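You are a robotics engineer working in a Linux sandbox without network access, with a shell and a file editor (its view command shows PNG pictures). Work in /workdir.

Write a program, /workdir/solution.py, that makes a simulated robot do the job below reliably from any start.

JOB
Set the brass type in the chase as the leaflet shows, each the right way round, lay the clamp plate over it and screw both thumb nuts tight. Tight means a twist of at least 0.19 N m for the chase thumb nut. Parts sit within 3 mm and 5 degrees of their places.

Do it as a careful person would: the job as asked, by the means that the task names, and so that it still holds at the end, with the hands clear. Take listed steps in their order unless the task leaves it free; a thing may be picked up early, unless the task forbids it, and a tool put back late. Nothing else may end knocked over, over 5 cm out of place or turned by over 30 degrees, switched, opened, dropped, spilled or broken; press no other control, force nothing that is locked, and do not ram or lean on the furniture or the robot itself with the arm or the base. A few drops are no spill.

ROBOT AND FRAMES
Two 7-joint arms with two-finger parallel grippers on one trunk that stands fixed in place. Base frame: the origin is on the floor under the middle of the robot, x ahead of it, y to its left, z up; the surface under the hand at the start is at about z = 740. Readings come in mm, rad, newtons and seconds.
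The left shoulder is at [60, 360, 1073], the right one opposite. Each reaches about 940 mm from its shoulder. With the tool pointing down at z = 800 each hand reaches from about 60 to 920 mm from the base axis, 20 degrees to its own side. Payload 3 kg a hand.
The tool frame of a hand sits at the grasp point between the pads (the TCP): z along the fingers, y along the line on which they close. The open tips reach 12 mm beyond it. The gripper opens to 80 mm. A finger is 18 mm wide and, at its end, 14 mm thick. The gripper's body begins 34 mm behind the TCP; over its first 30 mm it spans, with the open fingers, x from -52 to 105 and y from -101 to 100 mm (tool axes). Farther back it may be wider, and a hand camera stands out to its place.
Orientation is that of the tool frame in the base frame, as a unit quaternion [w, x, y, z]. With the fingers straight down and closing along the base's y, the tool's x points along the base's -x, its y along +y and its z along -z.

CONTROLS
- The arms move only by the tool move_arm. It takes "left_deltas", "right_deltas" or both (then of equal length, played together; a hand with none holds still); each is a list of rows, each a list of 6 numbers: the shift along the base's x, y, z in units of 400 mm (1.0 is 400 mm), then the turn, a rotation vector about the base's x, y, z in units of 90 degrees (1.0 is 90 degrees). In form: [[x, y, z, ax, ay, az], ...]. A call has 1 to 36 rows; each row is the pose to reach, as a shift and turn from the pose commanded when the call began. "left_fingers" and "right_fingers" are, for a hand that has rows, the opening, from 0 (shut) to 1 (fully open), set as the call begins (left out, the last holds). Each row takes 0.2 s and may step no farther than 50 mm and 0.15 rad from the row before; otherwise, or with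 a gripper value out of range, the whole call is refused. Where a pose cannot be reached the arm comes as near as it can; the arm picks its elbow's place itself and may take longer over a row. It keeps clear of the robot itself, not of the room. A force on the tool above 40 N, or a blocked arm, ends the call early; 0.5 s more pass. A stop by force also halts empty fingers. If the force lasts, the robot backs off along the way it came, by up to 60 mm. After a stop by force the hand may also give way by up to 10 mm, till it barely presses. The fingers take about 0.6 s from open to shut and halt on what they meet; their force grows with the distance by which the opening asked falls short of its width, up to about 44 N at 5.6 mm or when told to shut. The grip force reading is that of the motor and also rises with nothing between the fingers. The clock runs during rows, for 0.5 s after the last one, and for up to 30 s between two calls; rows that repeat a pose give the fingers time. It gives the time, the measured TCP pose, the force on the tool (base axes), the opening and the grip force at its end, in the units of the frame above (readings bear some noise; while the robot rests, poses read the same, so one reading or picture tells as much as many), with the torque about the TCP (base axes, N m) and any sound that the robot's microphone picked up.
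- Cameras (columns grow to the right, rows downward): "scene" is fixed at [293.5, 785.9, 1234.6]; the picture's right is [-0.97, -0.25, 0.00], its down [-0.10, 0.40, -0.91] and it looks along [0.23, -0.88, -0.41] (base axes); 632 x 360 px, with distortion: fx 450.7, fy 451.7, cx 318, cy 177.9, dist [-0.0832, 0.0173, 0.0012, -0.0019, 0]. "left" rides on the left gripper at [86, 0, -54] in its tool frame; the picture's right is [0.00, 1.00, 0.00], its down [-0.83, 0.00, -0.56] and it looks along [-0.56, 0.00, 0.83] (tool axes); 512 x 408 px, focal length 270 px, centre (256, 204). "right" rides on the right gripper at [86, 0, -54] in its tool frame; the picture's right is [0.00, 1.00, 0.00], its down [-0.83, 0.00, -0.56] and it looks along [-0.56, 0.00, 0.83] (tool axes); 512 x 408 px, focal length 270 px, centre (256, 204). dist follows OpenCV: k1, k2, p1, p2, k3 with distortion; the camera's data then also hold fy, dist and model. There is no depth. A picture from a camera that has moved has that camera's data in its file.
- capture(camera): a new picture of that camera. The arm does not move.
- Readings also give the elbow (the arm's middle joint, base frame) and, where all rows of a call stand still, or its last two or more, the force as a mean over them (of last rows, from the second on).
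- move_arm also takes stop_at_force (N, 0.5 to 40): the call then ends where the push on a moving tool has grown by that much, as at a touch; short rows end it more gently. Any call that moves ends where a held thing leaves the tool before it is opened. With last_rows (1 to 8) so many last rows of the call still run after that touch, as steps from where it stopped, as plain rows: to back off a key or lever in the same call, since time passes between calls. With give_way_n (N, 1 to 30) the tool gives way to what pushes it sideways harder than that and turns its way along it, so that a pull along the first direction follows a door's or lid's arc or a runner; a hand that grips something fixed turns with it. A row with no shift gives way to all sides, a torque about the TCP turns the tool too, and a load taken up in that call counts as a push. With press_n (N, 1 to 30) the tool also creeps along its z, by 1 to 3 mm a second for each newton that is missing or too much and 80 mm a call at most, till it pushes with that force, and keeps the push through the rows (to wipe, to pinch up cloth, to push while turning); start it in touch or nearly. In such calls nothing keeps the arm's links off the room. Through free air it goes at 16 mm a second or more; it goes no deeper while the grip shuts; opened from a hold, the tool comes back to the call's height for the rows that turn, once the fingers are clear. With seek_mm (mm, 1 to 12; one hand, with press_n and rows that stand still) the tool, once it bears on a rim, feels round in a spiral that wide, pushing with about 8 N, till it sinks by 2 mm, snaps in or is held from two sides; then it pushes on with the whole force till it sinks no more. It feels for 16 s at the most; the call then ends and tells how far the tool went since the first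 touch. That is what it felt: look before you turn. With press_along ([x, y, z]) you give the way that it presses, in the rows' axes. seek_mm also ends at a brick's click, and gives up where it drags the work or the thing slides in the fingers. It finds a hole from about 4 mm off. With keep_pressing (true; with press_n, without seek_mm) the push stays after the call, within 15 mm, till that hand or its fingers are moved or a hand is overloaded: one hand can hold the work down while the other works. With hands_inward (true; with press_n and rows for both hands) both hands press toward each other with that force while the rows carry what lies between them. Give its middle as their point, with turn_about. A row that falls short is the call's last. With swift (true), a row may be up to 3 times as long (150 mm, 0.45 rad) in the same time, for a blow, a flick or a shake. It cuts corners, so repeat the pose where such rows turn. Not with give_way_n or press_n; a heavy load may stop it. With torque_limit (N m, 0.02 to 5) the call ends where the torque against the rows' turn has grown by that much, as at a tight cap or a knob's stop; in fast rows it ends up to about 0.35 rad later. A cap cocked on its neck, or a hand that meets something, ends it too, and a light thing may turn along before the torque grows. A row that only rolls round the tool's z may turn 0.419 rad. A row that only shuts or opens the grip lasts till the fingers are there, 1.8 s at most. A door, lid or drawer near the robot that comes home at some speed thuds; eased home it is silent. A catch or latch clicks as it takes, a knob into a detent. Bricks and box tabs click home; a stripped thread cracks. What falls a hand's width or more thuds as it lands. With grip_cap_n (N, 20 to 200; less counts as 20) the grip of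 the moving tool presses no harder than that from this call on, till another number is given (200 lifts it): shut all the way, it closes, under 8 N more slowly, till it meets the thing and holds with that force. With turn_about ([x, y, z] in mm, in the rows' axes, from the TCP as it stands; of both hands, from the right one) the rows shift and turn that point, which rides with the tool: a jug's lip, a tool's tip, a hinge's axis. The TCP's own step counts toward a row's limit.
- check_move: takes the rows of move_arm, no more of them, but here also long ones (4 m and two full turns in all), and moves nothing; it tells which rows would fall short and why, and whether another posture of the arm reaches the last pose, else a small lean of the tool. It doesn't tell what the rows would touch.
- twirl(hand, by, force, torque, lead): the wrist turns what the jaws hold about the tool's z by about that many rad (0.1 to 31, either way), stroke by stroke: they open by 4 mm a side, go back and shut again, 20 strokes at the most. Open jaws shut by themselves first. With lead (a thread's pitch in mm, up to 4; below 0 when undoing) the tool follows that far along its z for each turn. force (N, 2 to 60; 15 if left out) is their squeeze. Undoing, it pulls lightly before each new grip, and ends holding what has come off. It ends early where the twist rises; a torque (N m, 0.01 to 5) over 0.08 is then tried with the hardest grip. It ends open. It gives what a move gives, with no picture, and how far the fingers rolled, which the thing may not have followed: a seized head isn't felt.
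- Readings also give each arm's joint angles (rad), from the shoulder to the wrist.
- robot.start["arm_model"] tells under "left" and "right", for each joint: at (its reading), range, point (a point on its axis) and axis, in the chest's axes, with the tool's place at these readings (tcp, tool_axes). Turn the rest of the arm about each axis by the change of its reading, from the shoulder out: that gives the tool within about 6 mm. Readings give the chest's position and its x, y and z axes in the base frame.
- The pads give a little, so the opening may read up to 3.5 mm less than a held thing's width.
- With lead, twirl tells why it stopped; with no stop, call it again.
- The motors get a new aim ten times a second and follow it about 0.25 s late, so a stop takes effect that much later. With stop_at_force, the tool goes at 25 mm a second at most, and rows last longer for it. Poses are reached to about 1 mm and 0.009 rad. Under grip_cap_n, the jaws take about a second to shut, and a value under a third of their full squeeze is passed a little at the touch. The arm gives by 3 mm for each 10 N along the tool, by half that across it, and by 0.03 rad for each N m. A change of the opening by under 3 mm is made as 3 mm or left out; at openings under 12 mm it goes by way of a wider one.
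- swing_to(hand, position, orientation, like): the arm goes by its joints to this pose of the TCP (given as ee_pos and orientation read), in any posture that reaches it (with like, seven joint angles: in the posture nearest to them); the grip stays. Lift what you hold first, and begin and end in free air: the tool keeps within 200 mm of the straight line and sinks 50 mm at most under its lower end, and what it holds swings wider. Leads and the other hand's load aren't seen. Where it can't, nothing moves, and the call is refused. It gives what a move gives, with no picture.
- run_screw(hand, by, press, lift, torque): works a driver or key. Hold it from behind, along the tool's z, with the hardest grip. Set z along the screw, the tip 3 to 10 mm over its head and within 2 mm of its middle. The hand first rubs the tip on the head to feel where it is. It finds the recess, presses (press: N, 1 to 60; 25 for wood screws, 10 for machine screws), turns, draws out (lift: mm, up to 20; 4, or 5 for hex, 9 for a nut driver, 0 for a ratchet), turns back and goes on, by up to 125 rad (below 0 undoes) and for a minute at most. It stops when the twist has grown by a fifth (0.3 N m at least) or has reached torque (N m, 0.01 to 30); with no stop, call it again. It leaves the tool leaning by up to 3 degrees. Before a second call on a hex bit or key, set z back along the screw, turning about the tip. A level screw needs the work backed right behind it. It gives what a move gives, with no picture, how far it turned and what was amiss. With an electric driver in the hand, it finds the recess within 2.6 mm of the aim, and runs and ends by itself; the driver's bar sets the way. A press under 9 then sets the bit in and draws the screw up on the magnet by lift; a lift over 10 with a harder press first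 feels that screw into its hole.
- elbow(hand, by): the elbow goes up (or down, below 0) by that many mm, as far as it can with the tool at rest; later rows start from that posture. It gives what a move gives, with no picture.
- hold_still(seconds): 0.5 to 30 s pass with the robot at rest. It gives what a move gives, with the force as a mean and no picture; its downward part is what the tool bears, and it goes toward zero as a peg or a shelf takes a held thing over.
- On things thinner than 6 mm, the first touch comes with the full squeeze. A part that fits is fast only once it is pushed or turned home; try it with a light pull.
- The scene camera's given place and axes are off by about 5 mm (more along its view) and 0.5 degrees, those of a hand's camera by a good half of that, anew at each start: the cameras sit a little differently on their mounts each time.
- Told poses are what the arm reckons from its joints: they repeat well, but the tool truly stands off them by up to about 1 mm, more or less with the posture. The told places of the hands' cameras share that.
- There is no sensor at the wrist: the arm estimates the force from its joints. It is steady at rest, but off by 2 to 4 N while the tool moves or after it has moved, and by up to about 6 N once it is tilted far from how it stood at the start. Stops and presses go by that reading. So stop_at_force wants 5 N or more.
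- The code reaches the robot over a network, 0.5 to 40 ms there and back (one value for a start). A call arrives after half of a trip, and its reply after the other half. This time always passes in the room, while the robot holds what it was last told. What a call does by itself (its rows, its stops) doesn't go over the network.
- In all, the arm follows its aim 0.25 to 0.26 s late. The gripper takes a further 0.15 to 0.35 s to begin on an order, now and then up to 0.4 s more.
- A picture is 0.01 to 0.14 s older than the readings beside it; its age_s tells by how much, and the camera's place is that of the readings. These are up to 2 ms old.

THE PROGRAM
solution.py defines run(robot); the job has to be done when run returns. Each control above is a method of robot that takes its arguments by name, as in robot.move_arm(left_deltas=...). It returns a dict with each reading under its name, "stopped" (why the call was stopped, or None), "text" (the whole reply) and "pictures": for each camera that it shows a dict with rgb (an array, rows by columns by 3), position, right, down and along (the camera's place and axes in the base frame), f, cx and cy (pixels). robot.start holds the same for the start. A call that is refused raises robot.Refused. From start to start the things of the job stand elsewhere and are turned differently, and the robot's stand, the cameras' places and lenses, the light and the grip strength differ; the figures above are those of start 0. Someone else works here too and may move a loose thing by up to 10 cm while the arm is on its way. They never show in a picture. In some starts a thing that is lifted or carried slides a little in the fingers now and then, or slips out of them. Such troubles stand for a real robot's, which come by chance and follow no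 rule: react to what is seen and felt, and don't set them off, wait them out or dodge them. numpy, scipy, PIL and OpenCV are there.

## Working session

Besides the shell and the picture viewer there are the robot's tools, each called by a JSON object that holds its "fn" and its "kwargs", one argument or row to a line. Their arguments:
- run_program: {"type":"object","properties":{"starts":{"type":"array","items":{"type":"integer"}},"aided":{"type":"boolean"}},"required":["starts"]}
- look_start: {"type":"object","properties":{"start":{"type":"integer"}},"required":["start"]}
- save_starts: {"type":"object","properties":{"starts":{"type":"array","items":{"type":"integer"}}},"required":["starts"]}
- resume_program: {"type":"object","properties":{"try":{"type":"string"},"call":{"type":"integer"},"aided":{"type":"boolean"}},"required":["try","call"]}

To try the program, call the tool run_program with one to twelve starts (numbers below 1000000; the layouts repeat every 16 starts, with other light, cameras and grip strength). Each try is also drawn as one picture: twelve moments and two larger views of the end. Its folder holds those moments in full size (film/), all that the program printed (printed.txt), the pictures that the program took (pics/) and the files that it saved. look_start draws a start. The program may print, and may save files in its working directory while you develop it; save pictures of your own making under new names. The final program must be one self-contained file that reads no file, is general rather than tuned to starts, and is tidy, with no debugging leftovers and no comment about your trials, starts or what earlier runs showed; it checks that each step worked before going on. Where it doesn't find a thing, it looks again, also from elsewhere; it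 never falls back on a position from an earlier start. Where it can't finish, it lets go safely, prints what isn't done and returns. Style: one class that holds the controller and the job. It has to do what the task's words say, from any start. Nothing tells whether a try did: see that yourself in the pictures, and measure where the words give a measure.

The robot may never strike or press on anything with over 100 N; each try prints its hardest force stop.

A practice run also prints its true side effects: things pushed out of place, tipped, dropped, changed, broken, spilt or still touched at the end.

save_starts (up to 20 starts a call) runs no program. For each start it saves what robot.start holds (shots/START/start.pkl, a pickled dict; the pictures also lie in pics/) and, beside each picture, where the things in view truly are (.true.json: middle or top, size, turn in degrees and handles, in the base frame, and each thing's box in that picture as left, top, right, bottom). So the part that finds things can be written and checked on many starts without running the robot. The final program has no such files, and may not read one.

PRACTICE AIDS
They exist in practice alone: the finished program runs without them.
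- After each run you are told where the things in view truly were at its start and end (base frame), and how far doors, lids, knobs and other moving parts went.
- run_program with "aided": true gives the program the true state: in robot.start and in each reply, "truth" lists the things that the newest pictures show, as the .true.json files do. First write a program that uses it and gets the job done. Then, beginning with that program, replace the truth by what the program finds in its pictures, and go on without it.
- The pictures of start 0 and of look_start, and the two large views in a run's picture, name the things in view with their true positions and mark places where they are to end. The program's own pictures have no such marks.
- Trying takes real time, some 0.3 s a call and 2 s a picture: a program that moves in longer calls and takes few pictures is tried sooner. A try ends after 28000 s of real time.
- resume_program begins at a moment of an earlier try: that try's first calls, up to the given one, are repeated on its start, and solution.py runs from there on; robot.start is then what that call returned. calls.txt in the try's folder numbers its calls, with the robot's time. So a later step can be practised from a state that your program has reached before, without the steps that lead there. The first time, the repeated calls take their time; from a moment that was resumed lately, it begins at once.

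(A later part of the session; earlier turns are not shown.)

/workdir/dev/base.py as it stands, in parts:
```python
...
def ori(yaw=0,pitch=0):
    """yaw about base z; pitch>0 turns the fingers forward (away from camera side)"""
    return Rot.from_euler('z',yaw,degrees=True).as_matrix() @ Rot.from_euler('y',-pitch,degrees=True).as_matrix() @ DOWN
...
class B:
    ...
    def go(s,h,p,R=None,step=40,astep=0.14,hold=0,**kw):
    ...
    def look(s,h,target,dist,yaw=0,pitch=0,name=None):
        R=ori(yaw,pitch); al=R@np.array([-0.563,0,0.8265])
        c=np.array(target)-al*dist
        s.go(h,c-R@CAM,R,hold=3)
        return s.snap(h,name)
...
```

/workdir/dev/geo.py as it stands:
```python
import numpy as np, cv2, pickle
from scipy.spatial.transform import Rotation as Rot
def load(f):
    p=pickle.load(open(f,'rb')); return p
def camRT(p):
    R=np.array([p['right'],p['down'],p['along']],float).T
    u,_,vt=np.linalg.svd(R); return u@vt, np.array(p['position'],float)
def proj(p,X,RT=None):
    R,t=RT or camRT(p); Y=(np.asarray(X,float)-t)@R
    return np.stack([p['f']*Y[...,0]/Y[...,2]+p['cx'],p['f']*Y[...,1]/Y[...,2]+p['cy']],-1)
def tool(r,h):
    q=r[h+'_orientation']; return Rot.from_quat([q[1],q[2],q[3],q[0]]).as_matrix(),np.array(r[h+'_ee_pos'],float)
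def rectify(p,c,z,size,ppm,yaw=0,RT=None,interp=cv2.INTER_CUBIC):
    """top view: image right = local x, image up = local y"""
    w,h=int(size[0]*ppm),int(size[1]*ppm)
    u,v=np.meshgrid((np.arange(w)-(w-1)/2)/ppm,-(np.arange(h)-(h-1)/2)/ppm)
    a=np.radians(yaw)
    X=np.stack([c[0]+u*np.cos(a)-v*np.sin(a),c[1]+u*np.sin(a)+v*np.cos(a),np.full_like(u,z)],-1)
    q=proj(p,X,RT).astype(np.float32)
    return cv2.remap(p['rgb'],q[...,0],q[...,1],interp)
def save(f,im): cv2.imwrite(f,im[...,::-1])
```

View /tmp/a.png

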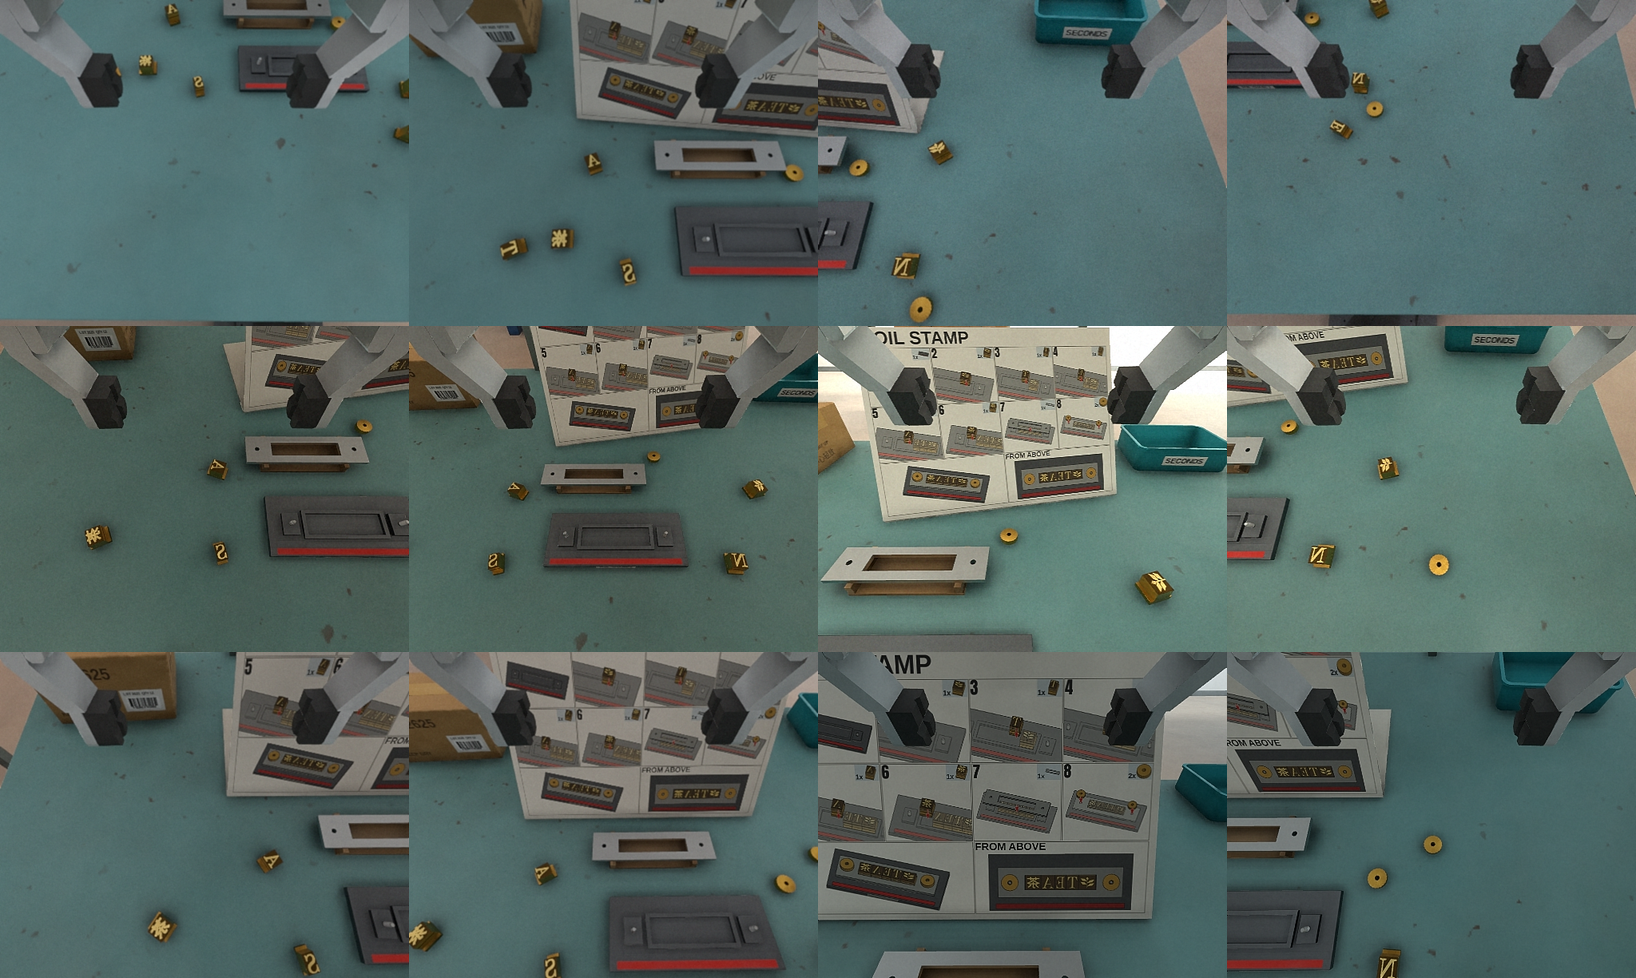

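{"fn": "run_program", "kwargs": {
  "starts": [8,9,10,11,12,13,14,15],
  "aided": true
}}

```text
start 8: the program ran to its end; ended at 21 s after 16 calls; force stops 0; side effects: none; picture: runs/006_start8/film.png
truly, at the start (base frame, mm): sprig die middle [510.0, -51.0, 752.0], turned -145.0 degrees; letter t type middle [643.0, 361.0, 752.0], turned -139.0 degrees; letter e type middle [418.0, -202.0, 752.0], turned -116.0 degrees; letter a type middle [665.0, 251.0, 752.0], turned -46.0 degrees; tea character type middle [739.0, 220.0, 752.0], turned -70.0 degrees; clamp plate middle [710.0, 90.0, 761.0], turned -90.0 degrees; chase thumb nut middle [744.0, -236.0, 745.0], turned 44.0 degrees; chase thumb nut middle [595.0, -175.0, 745.0], turned 159.0 degrees; letter n type middle [550.0, -130.0, 752.0], turned -94.0 degrees; letter s type middle [550.0, 230.0, 752.0], turned -76.0 degrees; type chase middle [590.0, 50.0, 754.0], turned -90.0 degrees
truly, at the end (base frame, mm): sprig die middle [510.0, -51.0, 752.0], turned -145.0 degrees; letter t type middle [643.0, 361.0, 752.0], turned -139.0 degrees; letter e type middle [418.0, -202.0, 752.0], turned -116.0 degrees; letter a type middle [665.0, 251.0, 752.0], turned -46.0 degrees; tea character type middle [739.0, 220.0, 752.0], turned -70.0 degrees; clamp plate middle [710.0, 90.0, 761.0], turned -90.0 degrees; chase thumb nut middle [744.0, -236.0, 745.0], turned 44.0 degrees; chase thumb nut middle [595.0, -175.0, 745.0], turned 159.0 degrees; type chase middle [590.0, 50.0, 754.0], turned -90.0 degrees; letter s type middle [550.0, 230.0, 752.0], turned -76.0 degrees; leaflet middle [941.0, 17.0, 873.0], turned -100.0 degrees; letter n type middle [550.0, -130.0, 752.0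], turned -94.0 degrees

start 9: the program ran to its end; ended at 20 s after 16 calls; force stops 0; side effects: none; picture: runs/006_start9/film.png
truly, at the start (base frame, mm): sprig die middle [711.0, -236.0, 752.0], turned 171.0 degrees; letter t type middle [500.0, 226.0, 752.0], turned -124.0 degrees; letter e type middle [484.0, -127.0, 752.0], turned -81.0 degrees; letter a type middle [693.0, 220.0, 752.0], turned 21.0 degrees; tea character type middle [669.0, 318.0, 752.0], turned 166.0 degrees; clamp plate middle [710.0, 90.0, 761.0], turned -90.0 degrees; chase thumb nut middle [724.0, -79.0, 745.0], turned -52.0 degrees; chase thumb nut middle [640.0, -181.0, 745.0], turned -24.0 degrees; letter s type middle [550.0, 230.0, 752.0], turned -76.0 degrees; letter n type middle [550.0, -130.0, 752.0], turned -94.0 degrees; type chase middle [590.0, 50.0, 754.0], turned -90.0 degrees
truly, at the end (base frame, mm): sprig die middle [711.0, -236.0, 752.0], turned 171.0 degrees; letter t type middle [500.0, 226.0, 752.0], turned -124.0 degrees; letter e type middle [484.0, -127.0, 752.0], turned -81.0 degrees; letter a type middle [693.0, 220.0, 752.0], turned 21.0 degrees; tea character type middle [669.0, 318.0, 752.0], turned 166.0 degrees; clamp plate middle [710.0, 90.0, 761.0], turned -90.0 degrees; chase thumb nut middle [724.0, -79.0, 745.0], turned -52.0 degrees; chase thumb nut middle [640.0, -181.0, 745.0], turned -24.0 degrees; type chase middle [590.0, 50.0, 754.0], turned -90.0 degrees; letter s type middle [550.0, 230.0, 752.0], turned -76.0 degrees; leaflet middle [926.0, 38.0, 873.0], turned -87.0 degrees; letter n type middle [550.0, -130.0, 752.0], turned -94.0 degrees

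start 10: the program ran to its end; ended at 21 s after 16 calls; force stops 0; side effects: none; picture: runs/006_start10/film.png
truly, at the start (base frame, mm): sprig die middle [468.0, 31.0, 752.0], turned 140.0 degrees; letter t type middle [479.0, 211.0, 752.0], turned -57.0 degrees; letter e type middle [613.0, -147.0, 752.0], turned 171.0 degrees; letter a type middle [698.0, 246.0, 752.0], turned 121.0 degrees; tea character type middle [623.0, 248.0, 752.0], turned 52.0 degrees; clamp plate middle [710.0, 90.0, 761.0], turned -90.0 degrees; chase thumb nut middle [684.0, -216.0, 745.0], turned -26.0 degrees; chase thumb nut middle [753.0, -170.0, 745.0], turned 78.0 degrees; letter s type middle [550.0, 230.0, 752.0], turned -76.0 degrees; letter n type middle [550.0, -130.0, 752.0], turned -94.0 degrees; type chase middle [590.0, 50.0, 754.0], turned -90.0 degrees; leaflet middle [912.0, 158.0, 873.0], turned -97.0 degrees
truly, at the end (base frame, mm): sprig die middle [468.0, 31.0, 752.0], turned 140.0 degrees; letter t type middle [479.0, 211.0, 752.0], turned -57.0 degrees; letter e type middle [613.0, -147.0, 752.0], turned 171.0 degrees; letter a type middle [698.0, 246.0, 752.0], turned 121.0 degrees; tea character type middle [623.0, 248.0, 752.0], turned 52.0 degrees; clamp plate middle [710.0, 90.0, 761.0], turned -90.0 degrees; chase thumb nut middle [684.0, -216.0, 745.0], turned -26.0 degrees; chase thumb nut middle [753.0, -170.0, 745.0], turned 78.0 degrees; type chase middle [590.0, 50.0, 754.0], turned -90.0 degrees; letter s type middle [550.0, 230.0, 752.0], turned -76.0 degrees; leaflet middle [912.0, 158.0, 873.0], turned -97.0 degrees; letter n type middle [550.0, -130.0, 752.0], turned -94.0 degrees

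start 11: the program ran to its end; ended at 21 s after 16 calls; force stops 0; side effects: none; picture: runs/006_start11/film.png
truly, at the start (base frame, mm): sprig die middle [666.0, -83.0, 752.0], turned -14.0 degrees; letter t type middle [493.0, 296.0, 752.0], turned -26.0 degrees; letter e type middle [497.0, -210.0, 752.0], turned 112.0 degrees; letter a type middle [643.0, 260.0, 752.0], turned -71.0 degrees; tea character type middle [575.0, 302.0, 752.0], turned -2.0 degrees; clamp plate middle [710.0, 90.0, 761.0], turned -90.0 degrees; chase thumb nut middle [767.0, -64.0, 745.0], turned 140.0 degrees; chase thumb nut middle [611.0, -144.0, 745.0], turned 60.0 degrees; letter n type middle [550.0, -130.0, 752.0], turned -94.0 degrees; letter s type middle [550.0, 230.0, 752.0], turned -76.0 degrees; type chase middle [590.0, 50.0, 754.0], turned -90.0 degrees; leaflet middle [931.0, 18.0, 873.0], turned -98.0 degrees
truly, at the end (base frame, mm): sprig die middle [666.0, -83.0, 752.0], turned -14.0 degrees; letter t type middle [493.0, 296.0, 752.0], turned -26.0 degrees; letter e type middle [497.0, -210.0, 752.0], turned 112.0 degrees; letter a type middle [643.0, 260.0, 752.0], turned -71.0 degrees; tea character type middle [575.0, 302.0, 752.0], turned -2.0 degrees; clamp plate middle [710.0, 90.0, 761.0], turned -90.0 degrees; chase thumb nut middle [767.0, -64.0, 745.0], turned 140.0 degrees; chase thumb nut middle [611.0, -144.0, 745.0], turned 60.0 degrees; type chase middle [590.0, 50.0, 754.0], turned -90.0 degrees; letter s type middle [550.0, 230.0, 752.0], turned -76.0 degrees; leaflet middle [931.0, 18.0, 873.0], turned -98.0 degrees; letter n type middle [550.0, -130.0, 752.0], turned -94.0 degrees

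start 12: the program ran to its end; ended at 21 s after 16 calls; force stops 0; side effects: none; picture: runs/006_start12/film.png
truly, at the start (base frame, mm): sprig die middle [738.0, -153.0, 752.0], turned 92.0 degrees; letter t type middle [521.0, 124.0, 752.0], turned -45.0 degrees; letter e type middle [544.0, -311.0, 752.0], turned -65.0 degrees; letter a type middle [556.0, 175.0, 752.0], turned -4.0 degrees; tea character type middle [739.0, 227.0, 752.0], turned 72.0 degrees; clamp plate middle [760.0, 40.0, 761.0], turned -90.0 degrees; chase thumb nut middle [748.0, -255.0, 745.0], turned -109.0 degrees; chase thumb nut middle [818.0, -286.0, 745.0], turned -77.0 degrees; letter s type middle [600.0, 180.0, 752.0], turned -76.0 degrees; type chase middle [640.0, 0.0, 754.0], turned -90.0 degrees; letter n type middle [600.0, -180.0, 752.0], turned -94.0 degrees
truly, at the end (base frame, mm): sprig die middle [738.0, -153.0, 752.0], turned 92.0 degrees; letter t type middle [521.0, 124.0, 752.0], turned -45.0 degrees; letter e type middle [544.0, -311.0, 752.0], turned -65.0 degrees; letter a type middle [556.0, 175.0, 752.0], turned -4.0 degrees; tea character type middle [739.0, 227.0, 752.0], turned 72.0 degrees; clamp plate middle [760.0, 40.0, 761.0], turned -90.0 degrees; chase thumb nut middle [748.0, -255.0, 745.0], turned -109.0 degrees; chase thumb nut middle [818.0, -286.0, 745.0], turned -77.0 degrees; letter s type middle [600.0, 180.0, 752.0], turned -76.0 degrees; type chase middle [640.0, 0.0, 754.0], turned -90.0 degrees; leaflet middle [961.0, -26.0, 873.0], turned -88.0 degrees; letter n type middle [600.0, -180.0, 752.0], turned -94.0 degrees

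start 13: the program ran to its end; ended at 21 s after 16 calls; force stops 0; side effects: none; picture: runs/006_start13/film.png
truly, at the start (base frame, mm): sprig die middle [475.0, 31.0, 752.0], turned -23.0 degrees; letter t type middle [408.0, 217.0, 752.0], turned 51.0 degrees; letter e type middle [503.0, -228.0, 752.0], turned -6.0 degrees; letter a type middle [707.0, 164.0, 752.0], turned 93.0 degrees; tea character type middle [685.0, 307.0, 752.0], turned 72.0 degrees; clamp plate middle [710.0, 40.0, 761.0], turned -90.0 degrees; chase thumb nut middle [735.0, -152.0, 745.0], turned -167.0 degrees; chase thumb nut middle [687.0, -229.0, 745.0], turned -66.0 degrees; letter s type middle [550.0, 180.0, 752.0], turned -76.0 degrees; letter n type middle [550.0, -180.0, 752.0], turned -94.0 degrees; type chase middle [590.0, 0.0, 754.0], turned -90.0 degrees; leaflet middle [911.0, -105.0, 873.0], turned -76.0 degrees
truly, at the end (base frame, mm): sprig die middle [475.0, 31.0, 752.0], turned -23.0 degrees; letter t type middle [408.0, 217.0, 752.0], turned 51.0 degrees; letter e type middle [503.0, -228.0, 752.0], turned -6.0 degrees; letter a type middle [707.0, 164.0, 752.0], turned 93.0 degrees; tea character type middle [685.0, 307.0, 752.0], turned 72.0 degrees; clamp plate middle [710.0, 40.0, 761.0], turned -90.0 degrees; chase thumb nut middle [735.0, -152.0, 745.0], turned -167.0 degrees; chase thumb nut middle [687.0, -229.0, 745.0], turned -66.0 degrees; letter s type middle [550.0, 180.0, 752.0], turned -76.0 degrees; type chase middle [590.0, 0.0, 754.0], turned -90.0 degrees; letter n type middle [550.0, -180.0, 752.0], turned -94.0 degrees; leaflet middle [911.0, -105.0, 873.0], turned -76.0 degrees

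start 14: the program ran to its end; ended at 21 s after 16 calls; force stops 0; side effects: none; picture: runs/006_start14/film.png
truly, at the start (base frame, mm): sprig die middle [607.0, 93.0, 752.0], turned -150.0 degrees; letter t type middle [666.0, 307.0, 752.0], turned -166.0 degrees; letter e type middle [553.0, -331.0, 752.0], turned -155.0 degrees; letter a type middle [717.0, 209.0, 752.0], turned 138.0 degrees; tea character type middle [665.0, 229.0, 752.0], turned 121.0 degrees; clamp plate middle [810.0, 40.0, 761.0], turned -90.0 degrees; chase thumb nut middle [827.0, -177.0, 745.0], turned -37.0 degrees; chase thumb nut middle [594.0, -145.0, 745.0], turned -134.0 degrees; letter s type middle [650.0, 180.0, 752.0], turned -76.0 degrees; letter n type middle [650.0, -180.0, 752.0], turned -94.0 degrees; type chase middle [690.0, 0.0, 754.0], turned -90.0 degrees
truly, at the end (base frame, mm): sprig die middle [607.0, 93.0, 752.0], turned -150.0 degrees; letter t type middle [666.0, 307.0, 752.0], turned -166.0 degrees; letter e type middle [553.0, -331.0, 752.0], turned -155.0 degrees; letter a type middle [717.0, 209.0, 752.0], turned 138.0 degrees; tea character type middle [665.0, 229.0, 752.0], turned 121.0 degrees; clamp plate middle [810.0, 40.0, 761.0], turned -90.0 degrees; chase thumb nut middle [827.0, -177.0, 745.0], turned -37.0 degrees; chase thumb nut middle [594.0, -145.0, 745.0], turned -134.0 degrees; letter s type middle [650.0, 180.0, 752.0], turned -76.0 degrees; type chase middle [690.0, 0.0, 754.0], turned -90.0 degrees; letter n type middle [650.0, -180.0, 752.0], turned -94.0 degrees

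start 15: the program ran to its end; ended at 21 s after 16 calls; force stops 0; side effects: none; picture: runs/006_start15/film.png
truly, at the start (base frame, mm): sprig die middle [498.0, -188.0, 752.0], turned -49.0 degrees; letter t type middle [558.0, 256.0, 752.0], turned 117.0 degrees; letter e type middle [447.0, -201.0, 752.0], turned -90.0 degrees; letter a type middle [635.0, 176.0, 752.0], turned 112.0 degrees; tea character type middle [642.0, 267.0, 752.0], turned 2.0 degrees; clamp plate middle [710.0, 40.0, 761.0], turned -90.0 degrees; chase thumb nut middle [674.0, -159.0, 745.0], turned -36.0 degrees; chase thumb nut middle [645.0, -218.0, 745.0], turned 134.0 degrees; letter n type middle [550.0, -180.0, 752.0], turned -94.0 degrees; letter s type middle [550.0, 180.0, 752.0], turned -76.0 degrees; type chase middle [590.0, 0.0, 754.0], turned -90.0 degrees
truly, at the end (base frame, mm): sprig die middle [498.0, -188.0, 752.0], turned -49.0 degrees; letter t type middle [558.0, 256.0, 752.0], turned 117.0 degrees; letter e type middle [447.0, -201.0, 752.0], turned -90.0 degrees; letter a type middle [635.0, 176.0, 752.0], turned 112.0 degrees; tea character type middle [642.0, 267.0, 752.0], turned 2.0 degrees; clamp plate middle [710.0, 40.0, 761.0], turned -90.0 degrees; chase thumb nut middle [674.0, -159.0, 745.0], turned -36.0 degrees; chase thumb nut middle [645.0, -218.0, 745.0], turned 134.0 degrees; letter s type middle [550.0, 180.0, 752.0], turned -76.0 degrees; type chase middle [590.0, 0.0, 754.0], turned -90.0 degrees; leaflet middle [920.0, 84.0, 873.0], turned -103.0 degrees; letter n type middle [550.0, -180.0, 752.0], turned -94.0 degrees
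```

```bash
cd /workdir; cat >> dev/geo.py <<'E'
import json,glob
def truth(s):
    th={}
    for c in ['scene','right','left']:
        for t in json.load(open(f'/workdir/shots/{s}/pics/000_{c}.true.json'))['things']: th[(t['name'],tuple(t['centre']))]=t
    for f in glob.glob(f'/workdir/runs/00[56]_start{s}/sv_*.pkl'):
        for t in load(f).get('truth') or []: th[(t['name'],tuple(t['centre']))]=t
    return list(th.values())
def survey(s): return {f[-6:-4]:load(f) for f in sorted(glob.glob(f'/workdir/runs/00[56]_start{s}/sv_*.pkl'))}
LEAF={0:(930,-171,-95),1:(941,153,-99),2:(872,56,-90),3:(916,145,-95),4:(949,123,-84),5:(1034,40,-80),6:(980,37,-103),7:(902,110,-84),8:(941,17,-100),9:(926,38,-87),10:(912,158,-97),11:(931,18,-98),12:(961,-26,-88),13:(911,-105,-76),14:(1010,0,-90),15:(920,84,-103)}
E
python3 - <<'E'
import sys; sys.path.insert(0,'dev')
from geo import *
T=[]
for s in range(16):
    x,y,a=LEAF[s]; a=np.radians(a); u=np.array([np.cos(a),np.sin(a),0]); b=np.array([-u[1],u[0],0]); t=np.radians(28)
    up=b*np.sin(t)+np.array([0,0,np.cos(t)]); o=np.array([x,y,742.])-b*96.5
    V=survey(s); p=V['r3' if s not in(10,1,3) else 'r2']
    U,W=np.meshgrid(np.arange(-20,230,.6),np.arange(110,-20,-.6))
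    q=proj(p,o+U[...,None]*u+W[...,None]*up).astype(np.float32)
    im=cv2.remap(p['rgb'],q[...,0],q[...,1],cv2.INTER_CUBIC); im=np.clip(im*(200/np.percentile(im,90)),0,255).astype(np.uint8)
    cv2.putText(im,str(s),(5,20),0,.6,(255,0,0),2); T.append(im)
save('/tmp/a.png',np.vstack([np.hstack(T[i:i+4]) for i in range(0,16,4)]))
E
```

```text
(no output)
```

View /tmp/a.png

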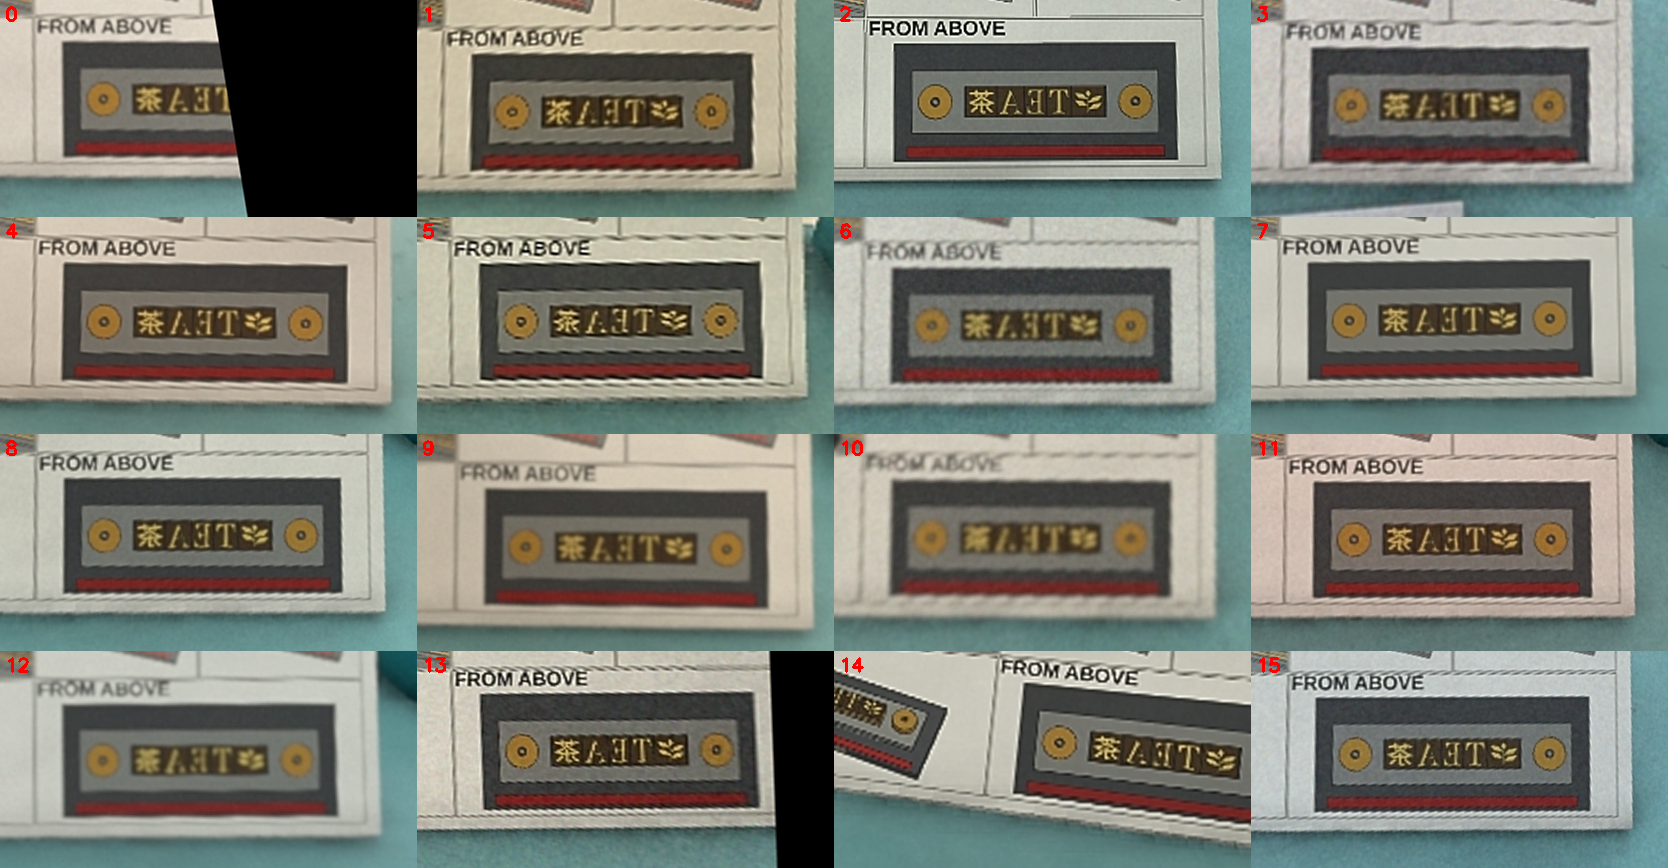

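```bash
cd /workdir; python3 - <<'E'
import sys; sys.path.insert(0,'dev')
from geo import *
T=[]
for f in ('left_chase_07','right_plate_2','left_chase_12'):
    p=load(f'runs/004_start1/{f}.pkl'); im=np.rot90((255*(p['rgb']/255)**.7).astype(np.uint8),2)
    x0={'left_chase_07':252,'right_plate_2':130,'left_chase_12':0}[f]
    T.append(cv2.resize(im[40:340,x0:x0+260],None,fx=2,fy=2,interpolation=cv2.INTER_CUBIC))
p=load('runs/004_start1/right_plate_1.pkl')
r=rectify(p,(710,140),764,(260,70),6,-90)
save('/tmp/a.png',np.vstack([np.hstack(T),r]))
E
```

```text
(no output)
```

View /tmp/a.png

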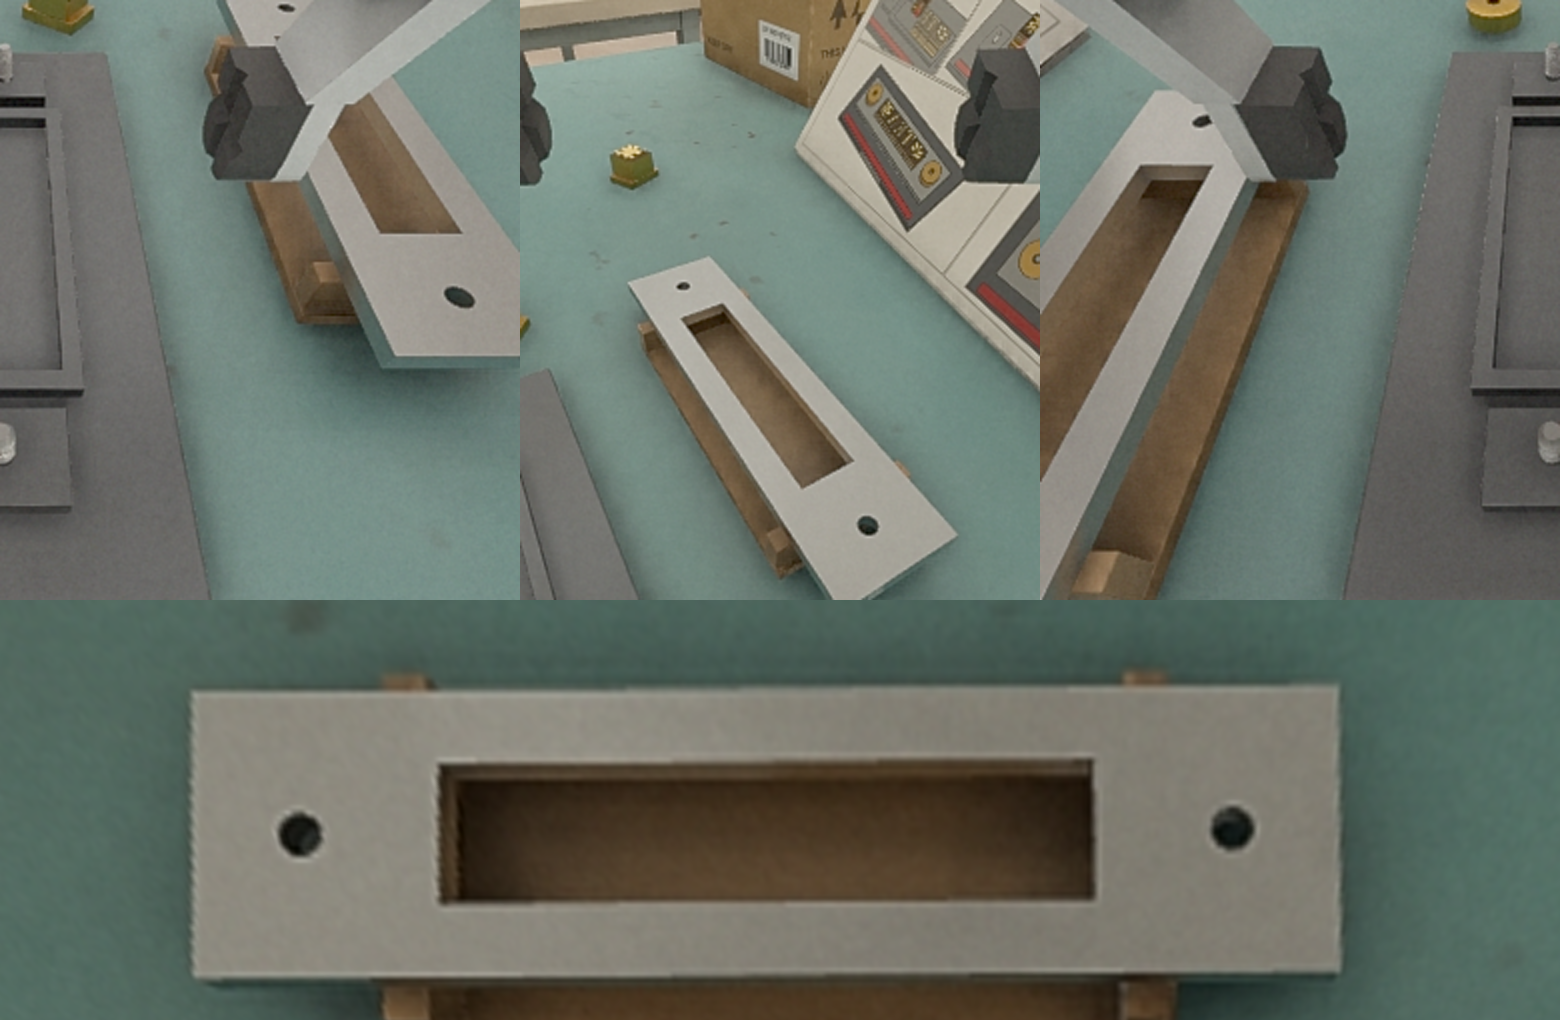

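```bash
cd /workdir; cat dev/base.py > solution.py; cat >> solution.py <<'E'
def run(robot):
    b=B(robot)
    T=robot.start['truth']
    C=np.array([t for t in T if t['name']=='type chase'][0]['centre']); C[2]=750
    for h,o,sg in (('right','left',1),('left','right',-1)):
        b.go(o,[400,sg*430,1000],ori())
        b.go(h,[C[0]-50,C[1],950],ori())
        for k,(yaw,pitch,d) in enumerate([(0,0,250),(0,-30,180),(-35,0,165),(90,0,150),(90,25,180),(150,0,165)]):
            b.look(h,C,d,yaw*sg,pitch,f'{h}_cal_{k:02d}')
        b.go(h,[C[0]-50,C[1],900],ori(sg*60))
        if h=='right':
            print(robot.check_move(right_deltas=[[0,-1.2,0,0,0,-1.2]])['text'])
            print(robot.check_move(right_deltas=[[0,0,0,0,0,-2.5]])['text'])
            print(robot.check_move(right_deltas=[[0.8,0,-0.3,0,0,0]]))
        for n,t in enumerate(T):
            c=np.array(t['centre'])
            if ('type' in t['name'] or 'die' in t['name'] or 'nut' in t['name']) and t['name']!='type chase' and (c[1]-C[1])*sg<0 and c[0]<700:
                c[2]=763
                for k,(yaw,pitch,d) in enumerate([(-20,-30,125),(25,-30,125),(70,-30,125),(t['yaw']%180,0,125),(t['yaw']%180-90,0,125)]):
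                    if k>=3: yaw=(yaw*sg+60)%180-60
                    b.look(h,c,d,yaw*sg,pitch,f'{h}_obj{n}_{k}')
        b.go(h,b.cmd[h][0]+[0,0,100],ori(0))
E
```

```text
(no output)
```

{"fn": "run_program", "kwargs": {
  "starts": [15,13],
  "aided": true
}}

```text
start 15: the program ran to its end; ended at 175 s after 125 calls; force stops 0; side effects: none; picture: runs/007_start15/film.png
truly, at the start (base frame, mm): sprig die middle [498.0, -188.0, 752.0], turned -49.0 degrees; letter t type middle [558.0, 256.0, 752.0], turned 117.0 degrees; letter e type middle [447.0, -201.0, 752.0], turned -90.0 degrees; letter a type middle [635.0, 176.0, 752.0], turned 112.0 degrees; tea character type middle [642.0, 267.0, 752.0], turned 2.0 degrees; clamp plate middle [710.0, 40.0, 761.0], turned -90.0 degrees; chase thumb nut middle [674.0, -159.0, 745.0], turned -36.0 degrees; chase thumb nut middle [645.0, -218.0, 745.0], turned 134.0 degrees; letter n type middle [550.0, -180.0, 752.0], turned -94.0 degrees; letter s type middle [550.0, 180.0, 752.0], turned -76.0 degrees; type chase middle [590.0, 0.0, 754.0], turned -90.0 degrees
truly, at the end (base frame, mm): sprig die middle [498.0, -188.0, 752.0], turned -49.0 degrees; letter t type middle [558.0, 256.0, 752.0], turned 117.0 degrees; letter e type middle [454.0, -105.0, 752.0], turned -88.0 degrees; letter a type middle [635.0, 176.0, 752.0], turned 112.0 degrees; tea character type middle [642.0, 267.0, 752.0], turned 2.0 degrees; clamp plate middle [710.0, 40.0, 761.0], turned -90.0 degrees; chase thumb nut middle [674.0, -159.0, 745.0], turned -36.0 degrees; chase thumb nut middle [645.0, -218.0, 745.0], turned 134.0 degrees; letter s type middle [550.0, 180.0, 752.0], turned -76.0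 degrees; type chase middle [590.0, 0.0, 754.0], turned -90.0 degrees; leaflet middle [920.0, 84.0, 873.0], turned -103.0 degrees; letter n type middle [550.0, -180.0, 752.0], turned -94.0 degrees
every row is in reach
right hand would fall short: row 1 (row 1: joint 7 at its end (1 is at the shoulder); short by 0.0 mm and 0.698 rad; another posture of the arm reaches the last pose)
{'stopped': None, 'text': 'right hand would fall short: row 1 (row 1: the arm is stretched; short by 85.0 mm and 0.0 rad; no clear posture reaches the last pose from here)', 'right hand would fall short': 'row 1 (row 1: the arm is stretched; short by 85.0 mm and 0.0 rad; no clear posture reaches the last pose from here)', 'truth': [{'name': 'sprig die', 'centre': [498.0, -188.0, 752.0], 'size': [26.0, 30.0, 23.0], 'yaw': -49.0, 'tilt': 0, 'foot_top_z': [740.0, 763.0]}, {'name': 'letter t type', 'centre': [558.0, 256.0, 752.0], 'size': [19.0, 30.0, 23.0], 'yaw': 117.0, 'tilt': 0, 'foot_top_z': [740.0, 763.0]}, {'name': 'letter e type', 'centre': [447.0, -201.0, 752.0], 'size': [17.0, 30.0, 23.0], 'yaw': -90.0, 'tilt': 0, 'foot_top_z': [740.0, 763.0]}, {'name': 'letter a type', 'centre': [635.0, 176.0, 752.0], 'size': [21.0, 30.0, 23.0], 'yaw': 112.0, 'tilt': 0, 'foot_top_z': [740.0, 763.0]}, {'name': 'tea character type', 'centre': [642.0, 267.0, 752.0], 'size': [24.0, 30.0, 23.0], 'yaw': 2.0, 'tilt': 0, 'foot_top_z': [740.0, 763.0]}, {'name': 'clamp plate', 'centre': [710.0, 40.0, 761.0], 'size': [192.0, 48.0, 6.0], 'yaw': -90.0, 'tilt': 0, 'foot_top_z': [758.0, 764.0]}, {'name': 'chase thumb nut', 'centre': [674.0, -159.0, 745.0], 'size': [26.0, 26.0, 11.0], 'yaw': -36.0, 'tilt': 0, 'foot_top_z': [740.0, 751.0]}, {'name': 'chase thumb nut', 'centre': [645.0, -218.0, 745.0], 'size': [26.0, 26.0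, 11.0], 'yaw': 134.0, 'tilt': 0, 'foot_top_z': [740.0, 751.0]}, {'name': 'type chase', 'centre': [590.0, 0.0, 754.0], 'size': [220.0, 90.0, 29.0], 'yaw': -90.0, 'tilt': 0, 'foot_top_z': [740.0, 769.0]}, {'name': 'letter s type', 'centre': [550.0, 180.0, 752.0], 'size': [15.0, 30.0, 23.0], 'yaw': -76.0, 'tilt': 0, 'foot_top_z': [740.0, 763.0]}, {'name': 'letter n type', 'centre': [550.0, -180.0, 752.0], 'size': [22.0, 30.0, 23.0], 'yaw': -94.0, 'tilt': 0, 'foot_top_z': [740.0, 763.0]}, {'name': 'leaflet', 'centre': [920.0, 84.0, 873.0], 'size': [420.0, 193.0, 265.0], 'yaw': -103.0, 'tilt': 0, 'foot_top_z': [740.0, 1005.0]}], 'pictures': {}}

start 13: the program ran to its end; ended at 147 s after 105 calls; force stops 0; side effects: none; picture: runs/007_start13/film.png
truly, at the start (base frame, mm): sprig die middle [475.0, 31.0, 752.0], turned -23.0 degrees; letter t type middle [408.0, 217.0, 752.0], turned 51.0 degrees; letter e type middle [503.0, -228.0, 752.0], turned -6.0 degrees; letter a type middle [707.0, 164.0, 752.0], turned 93.0 degrees; tea character type middle [685.0, 307.0, 752.0], turned 72.0 degrees; clamp plate middle [710.0, 40.0, 761.0], turned -90.0 degrees; chase thumb nut middle [735.0, -152.0, 745.0], turned -167.0 degrees; chase thumb nut middle [687.0, -229.0, 745.0], turned -66.0 degrees; letter s type middle [550.0, 180.0, 752.0], turned -76.0 degrees; letter n type middle [550.0, -180.0, 752.0], turned -94.0 degrees; type chase middle [590.0, 0.0, 754.0], turned -90.0 degrees; leaflet middle [911.0, -105.0, 873.0], turned -76.0 degrees
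truly, at the end (base frame, mm): sprig die middle [475.0, 31.0, 752.0], turned -23.0 degrees; letter t type middle [408.0, 217.0, 752.0], turned 51.0 degrees; letter e type middle [503.0, -228.0, 752.0], turned -6.0 degrees; letter a type middle [707.0, 164.0, 752.0], turned 93.0 degrees; tea character type middle [717.0, 364.0, 752.0], turned 72.0 degrees; clamp plate middle [710.0, 40.0, 761.0], turned -90.0 degrees; chase thumb nut middle [735.0, -152.0, 745.0], turned -167.0 degrees; chase thumb nut middle [687.0, -229.0, 745.0], turned -66.0 degrees; letter s type middle [550.0, 180.0, 752.0], turned -76.0 degrees; type chase middle [590.0, 0.0, 754.0], turned -90.0 degrees; letter n type middle [550.0, -180.0, 752.0], turned -94.0 degrees
every row is in reach
right hand would fall short: row 1 (row 1: joint 7 at its end (1 is at the shoulder); short by 0.0 mm and 0.698 rad; another posture of the arm reaches the last pose)
{'stopped': None, 'text': 'right hand would fall short: row 1 (row 1: the arm is stretched; short by 86.0 mm and 0.0 rad; no clear posture reaches the last pose from here)', 'right hand would fall short': 'row 1 (row 1: the arm is stretched; short by 86.0 mm and 0.0 rad; no clear posture reaches the last pose from here)', 'truth': [{'name': 'sprig die', 'centre': [475.0, 31.0, 752.0], 'size': [26.0, 30.0, 23.0], 'yaw': -23.0, 'tilt': 0, 'foot_top_z': [740.0, 763.0]}, {'name': 'letter t type', 'centre': [408.0, 217.0, 752.0], 'size': [19.0, 30.0, 23.0], 'yaw': 51.0, 'tilt': 0, 'foot_top_z': [740.0, 763.0]}, {'name': 'letter e type', 'centre': [503.0, -228.0, 752.0], 'size': [17.0, 30.0, 23.0], 'yaw': -6.0, 'tilt': 0, 'foot_top_z': [740.0, 763.0]}, {'name': 'letter a type', 'centre': [707.0, 164.0, 752.0], 'size': [21.0, 30.0, 23.0], 'yaw': 93.0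, 'tilt': 0, 'foot_top_z': [740.0, 763.0]}, {'name': 'tea character type', 'centre': [685.0, 307.0, 752.0], 'size': [24.0, 30.0, 23.0], 'yaw': 72.0, 'tilt': 0, 'foot_top_z': [740.0, 763.0]}, {'name': 'clamp plate', 'centre': [710.0, 40.0, 761.0], 'size': [192.0, 48.0, 6.0], 'yaw': -90.0, 'tilt': 0, 'foot_top_z': [758.0, 764.0]}, {'name': 'chase thumb nut', 'centre': [735.0, -152.0, 745.0], 'size': [26.0, 26.0, 11.0], 'yaw': -167.0, 'tilt': 0, 'foot_top_z': [740.0, 751.0]}, {'name': 'chase thumb nut', 'centre': [687.0, -229.0, 745.0], 'size': [26.0, 26.0, 11.0], 'yaw': -66.0, 'tilt': 0, 'foot_top_z': [740.0, 751.0]}, {'name': 'type chase', 'centre': [590.0, 0.0, 754.0], 'size': [220.0, 90.0, 29.0], 'yaw': -90.0, 'tilt': 0, 'foot_top_z': [740.0, 769.0]}, {'name': 'letter s type', 'centre': [550.0, 180.0, 752.0], 'size': [15.0, 30.0, 23.0], 'yaw': -76.0, 'tilt': 0, 'foot_top_z': [740.0, 763.0]}, {'name': 'letter n type', 'centre': [550.0, -180.0, 752.0], 'size': [22.0, 30.0, 23.0], 'yaw': -94.0, 'tilt': 0, 'foot_top_z': [740.0, 763.0]}, {'name': 'leaflet', 'centre': [911.0, -105.0, 873.0], 'size': [420.0, 193.0, 265.0], 'yaw': -76.0, 'tilt': 0, 'foot_top_z': [740.0, 1005.0]}], 'pictures': {}}
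```

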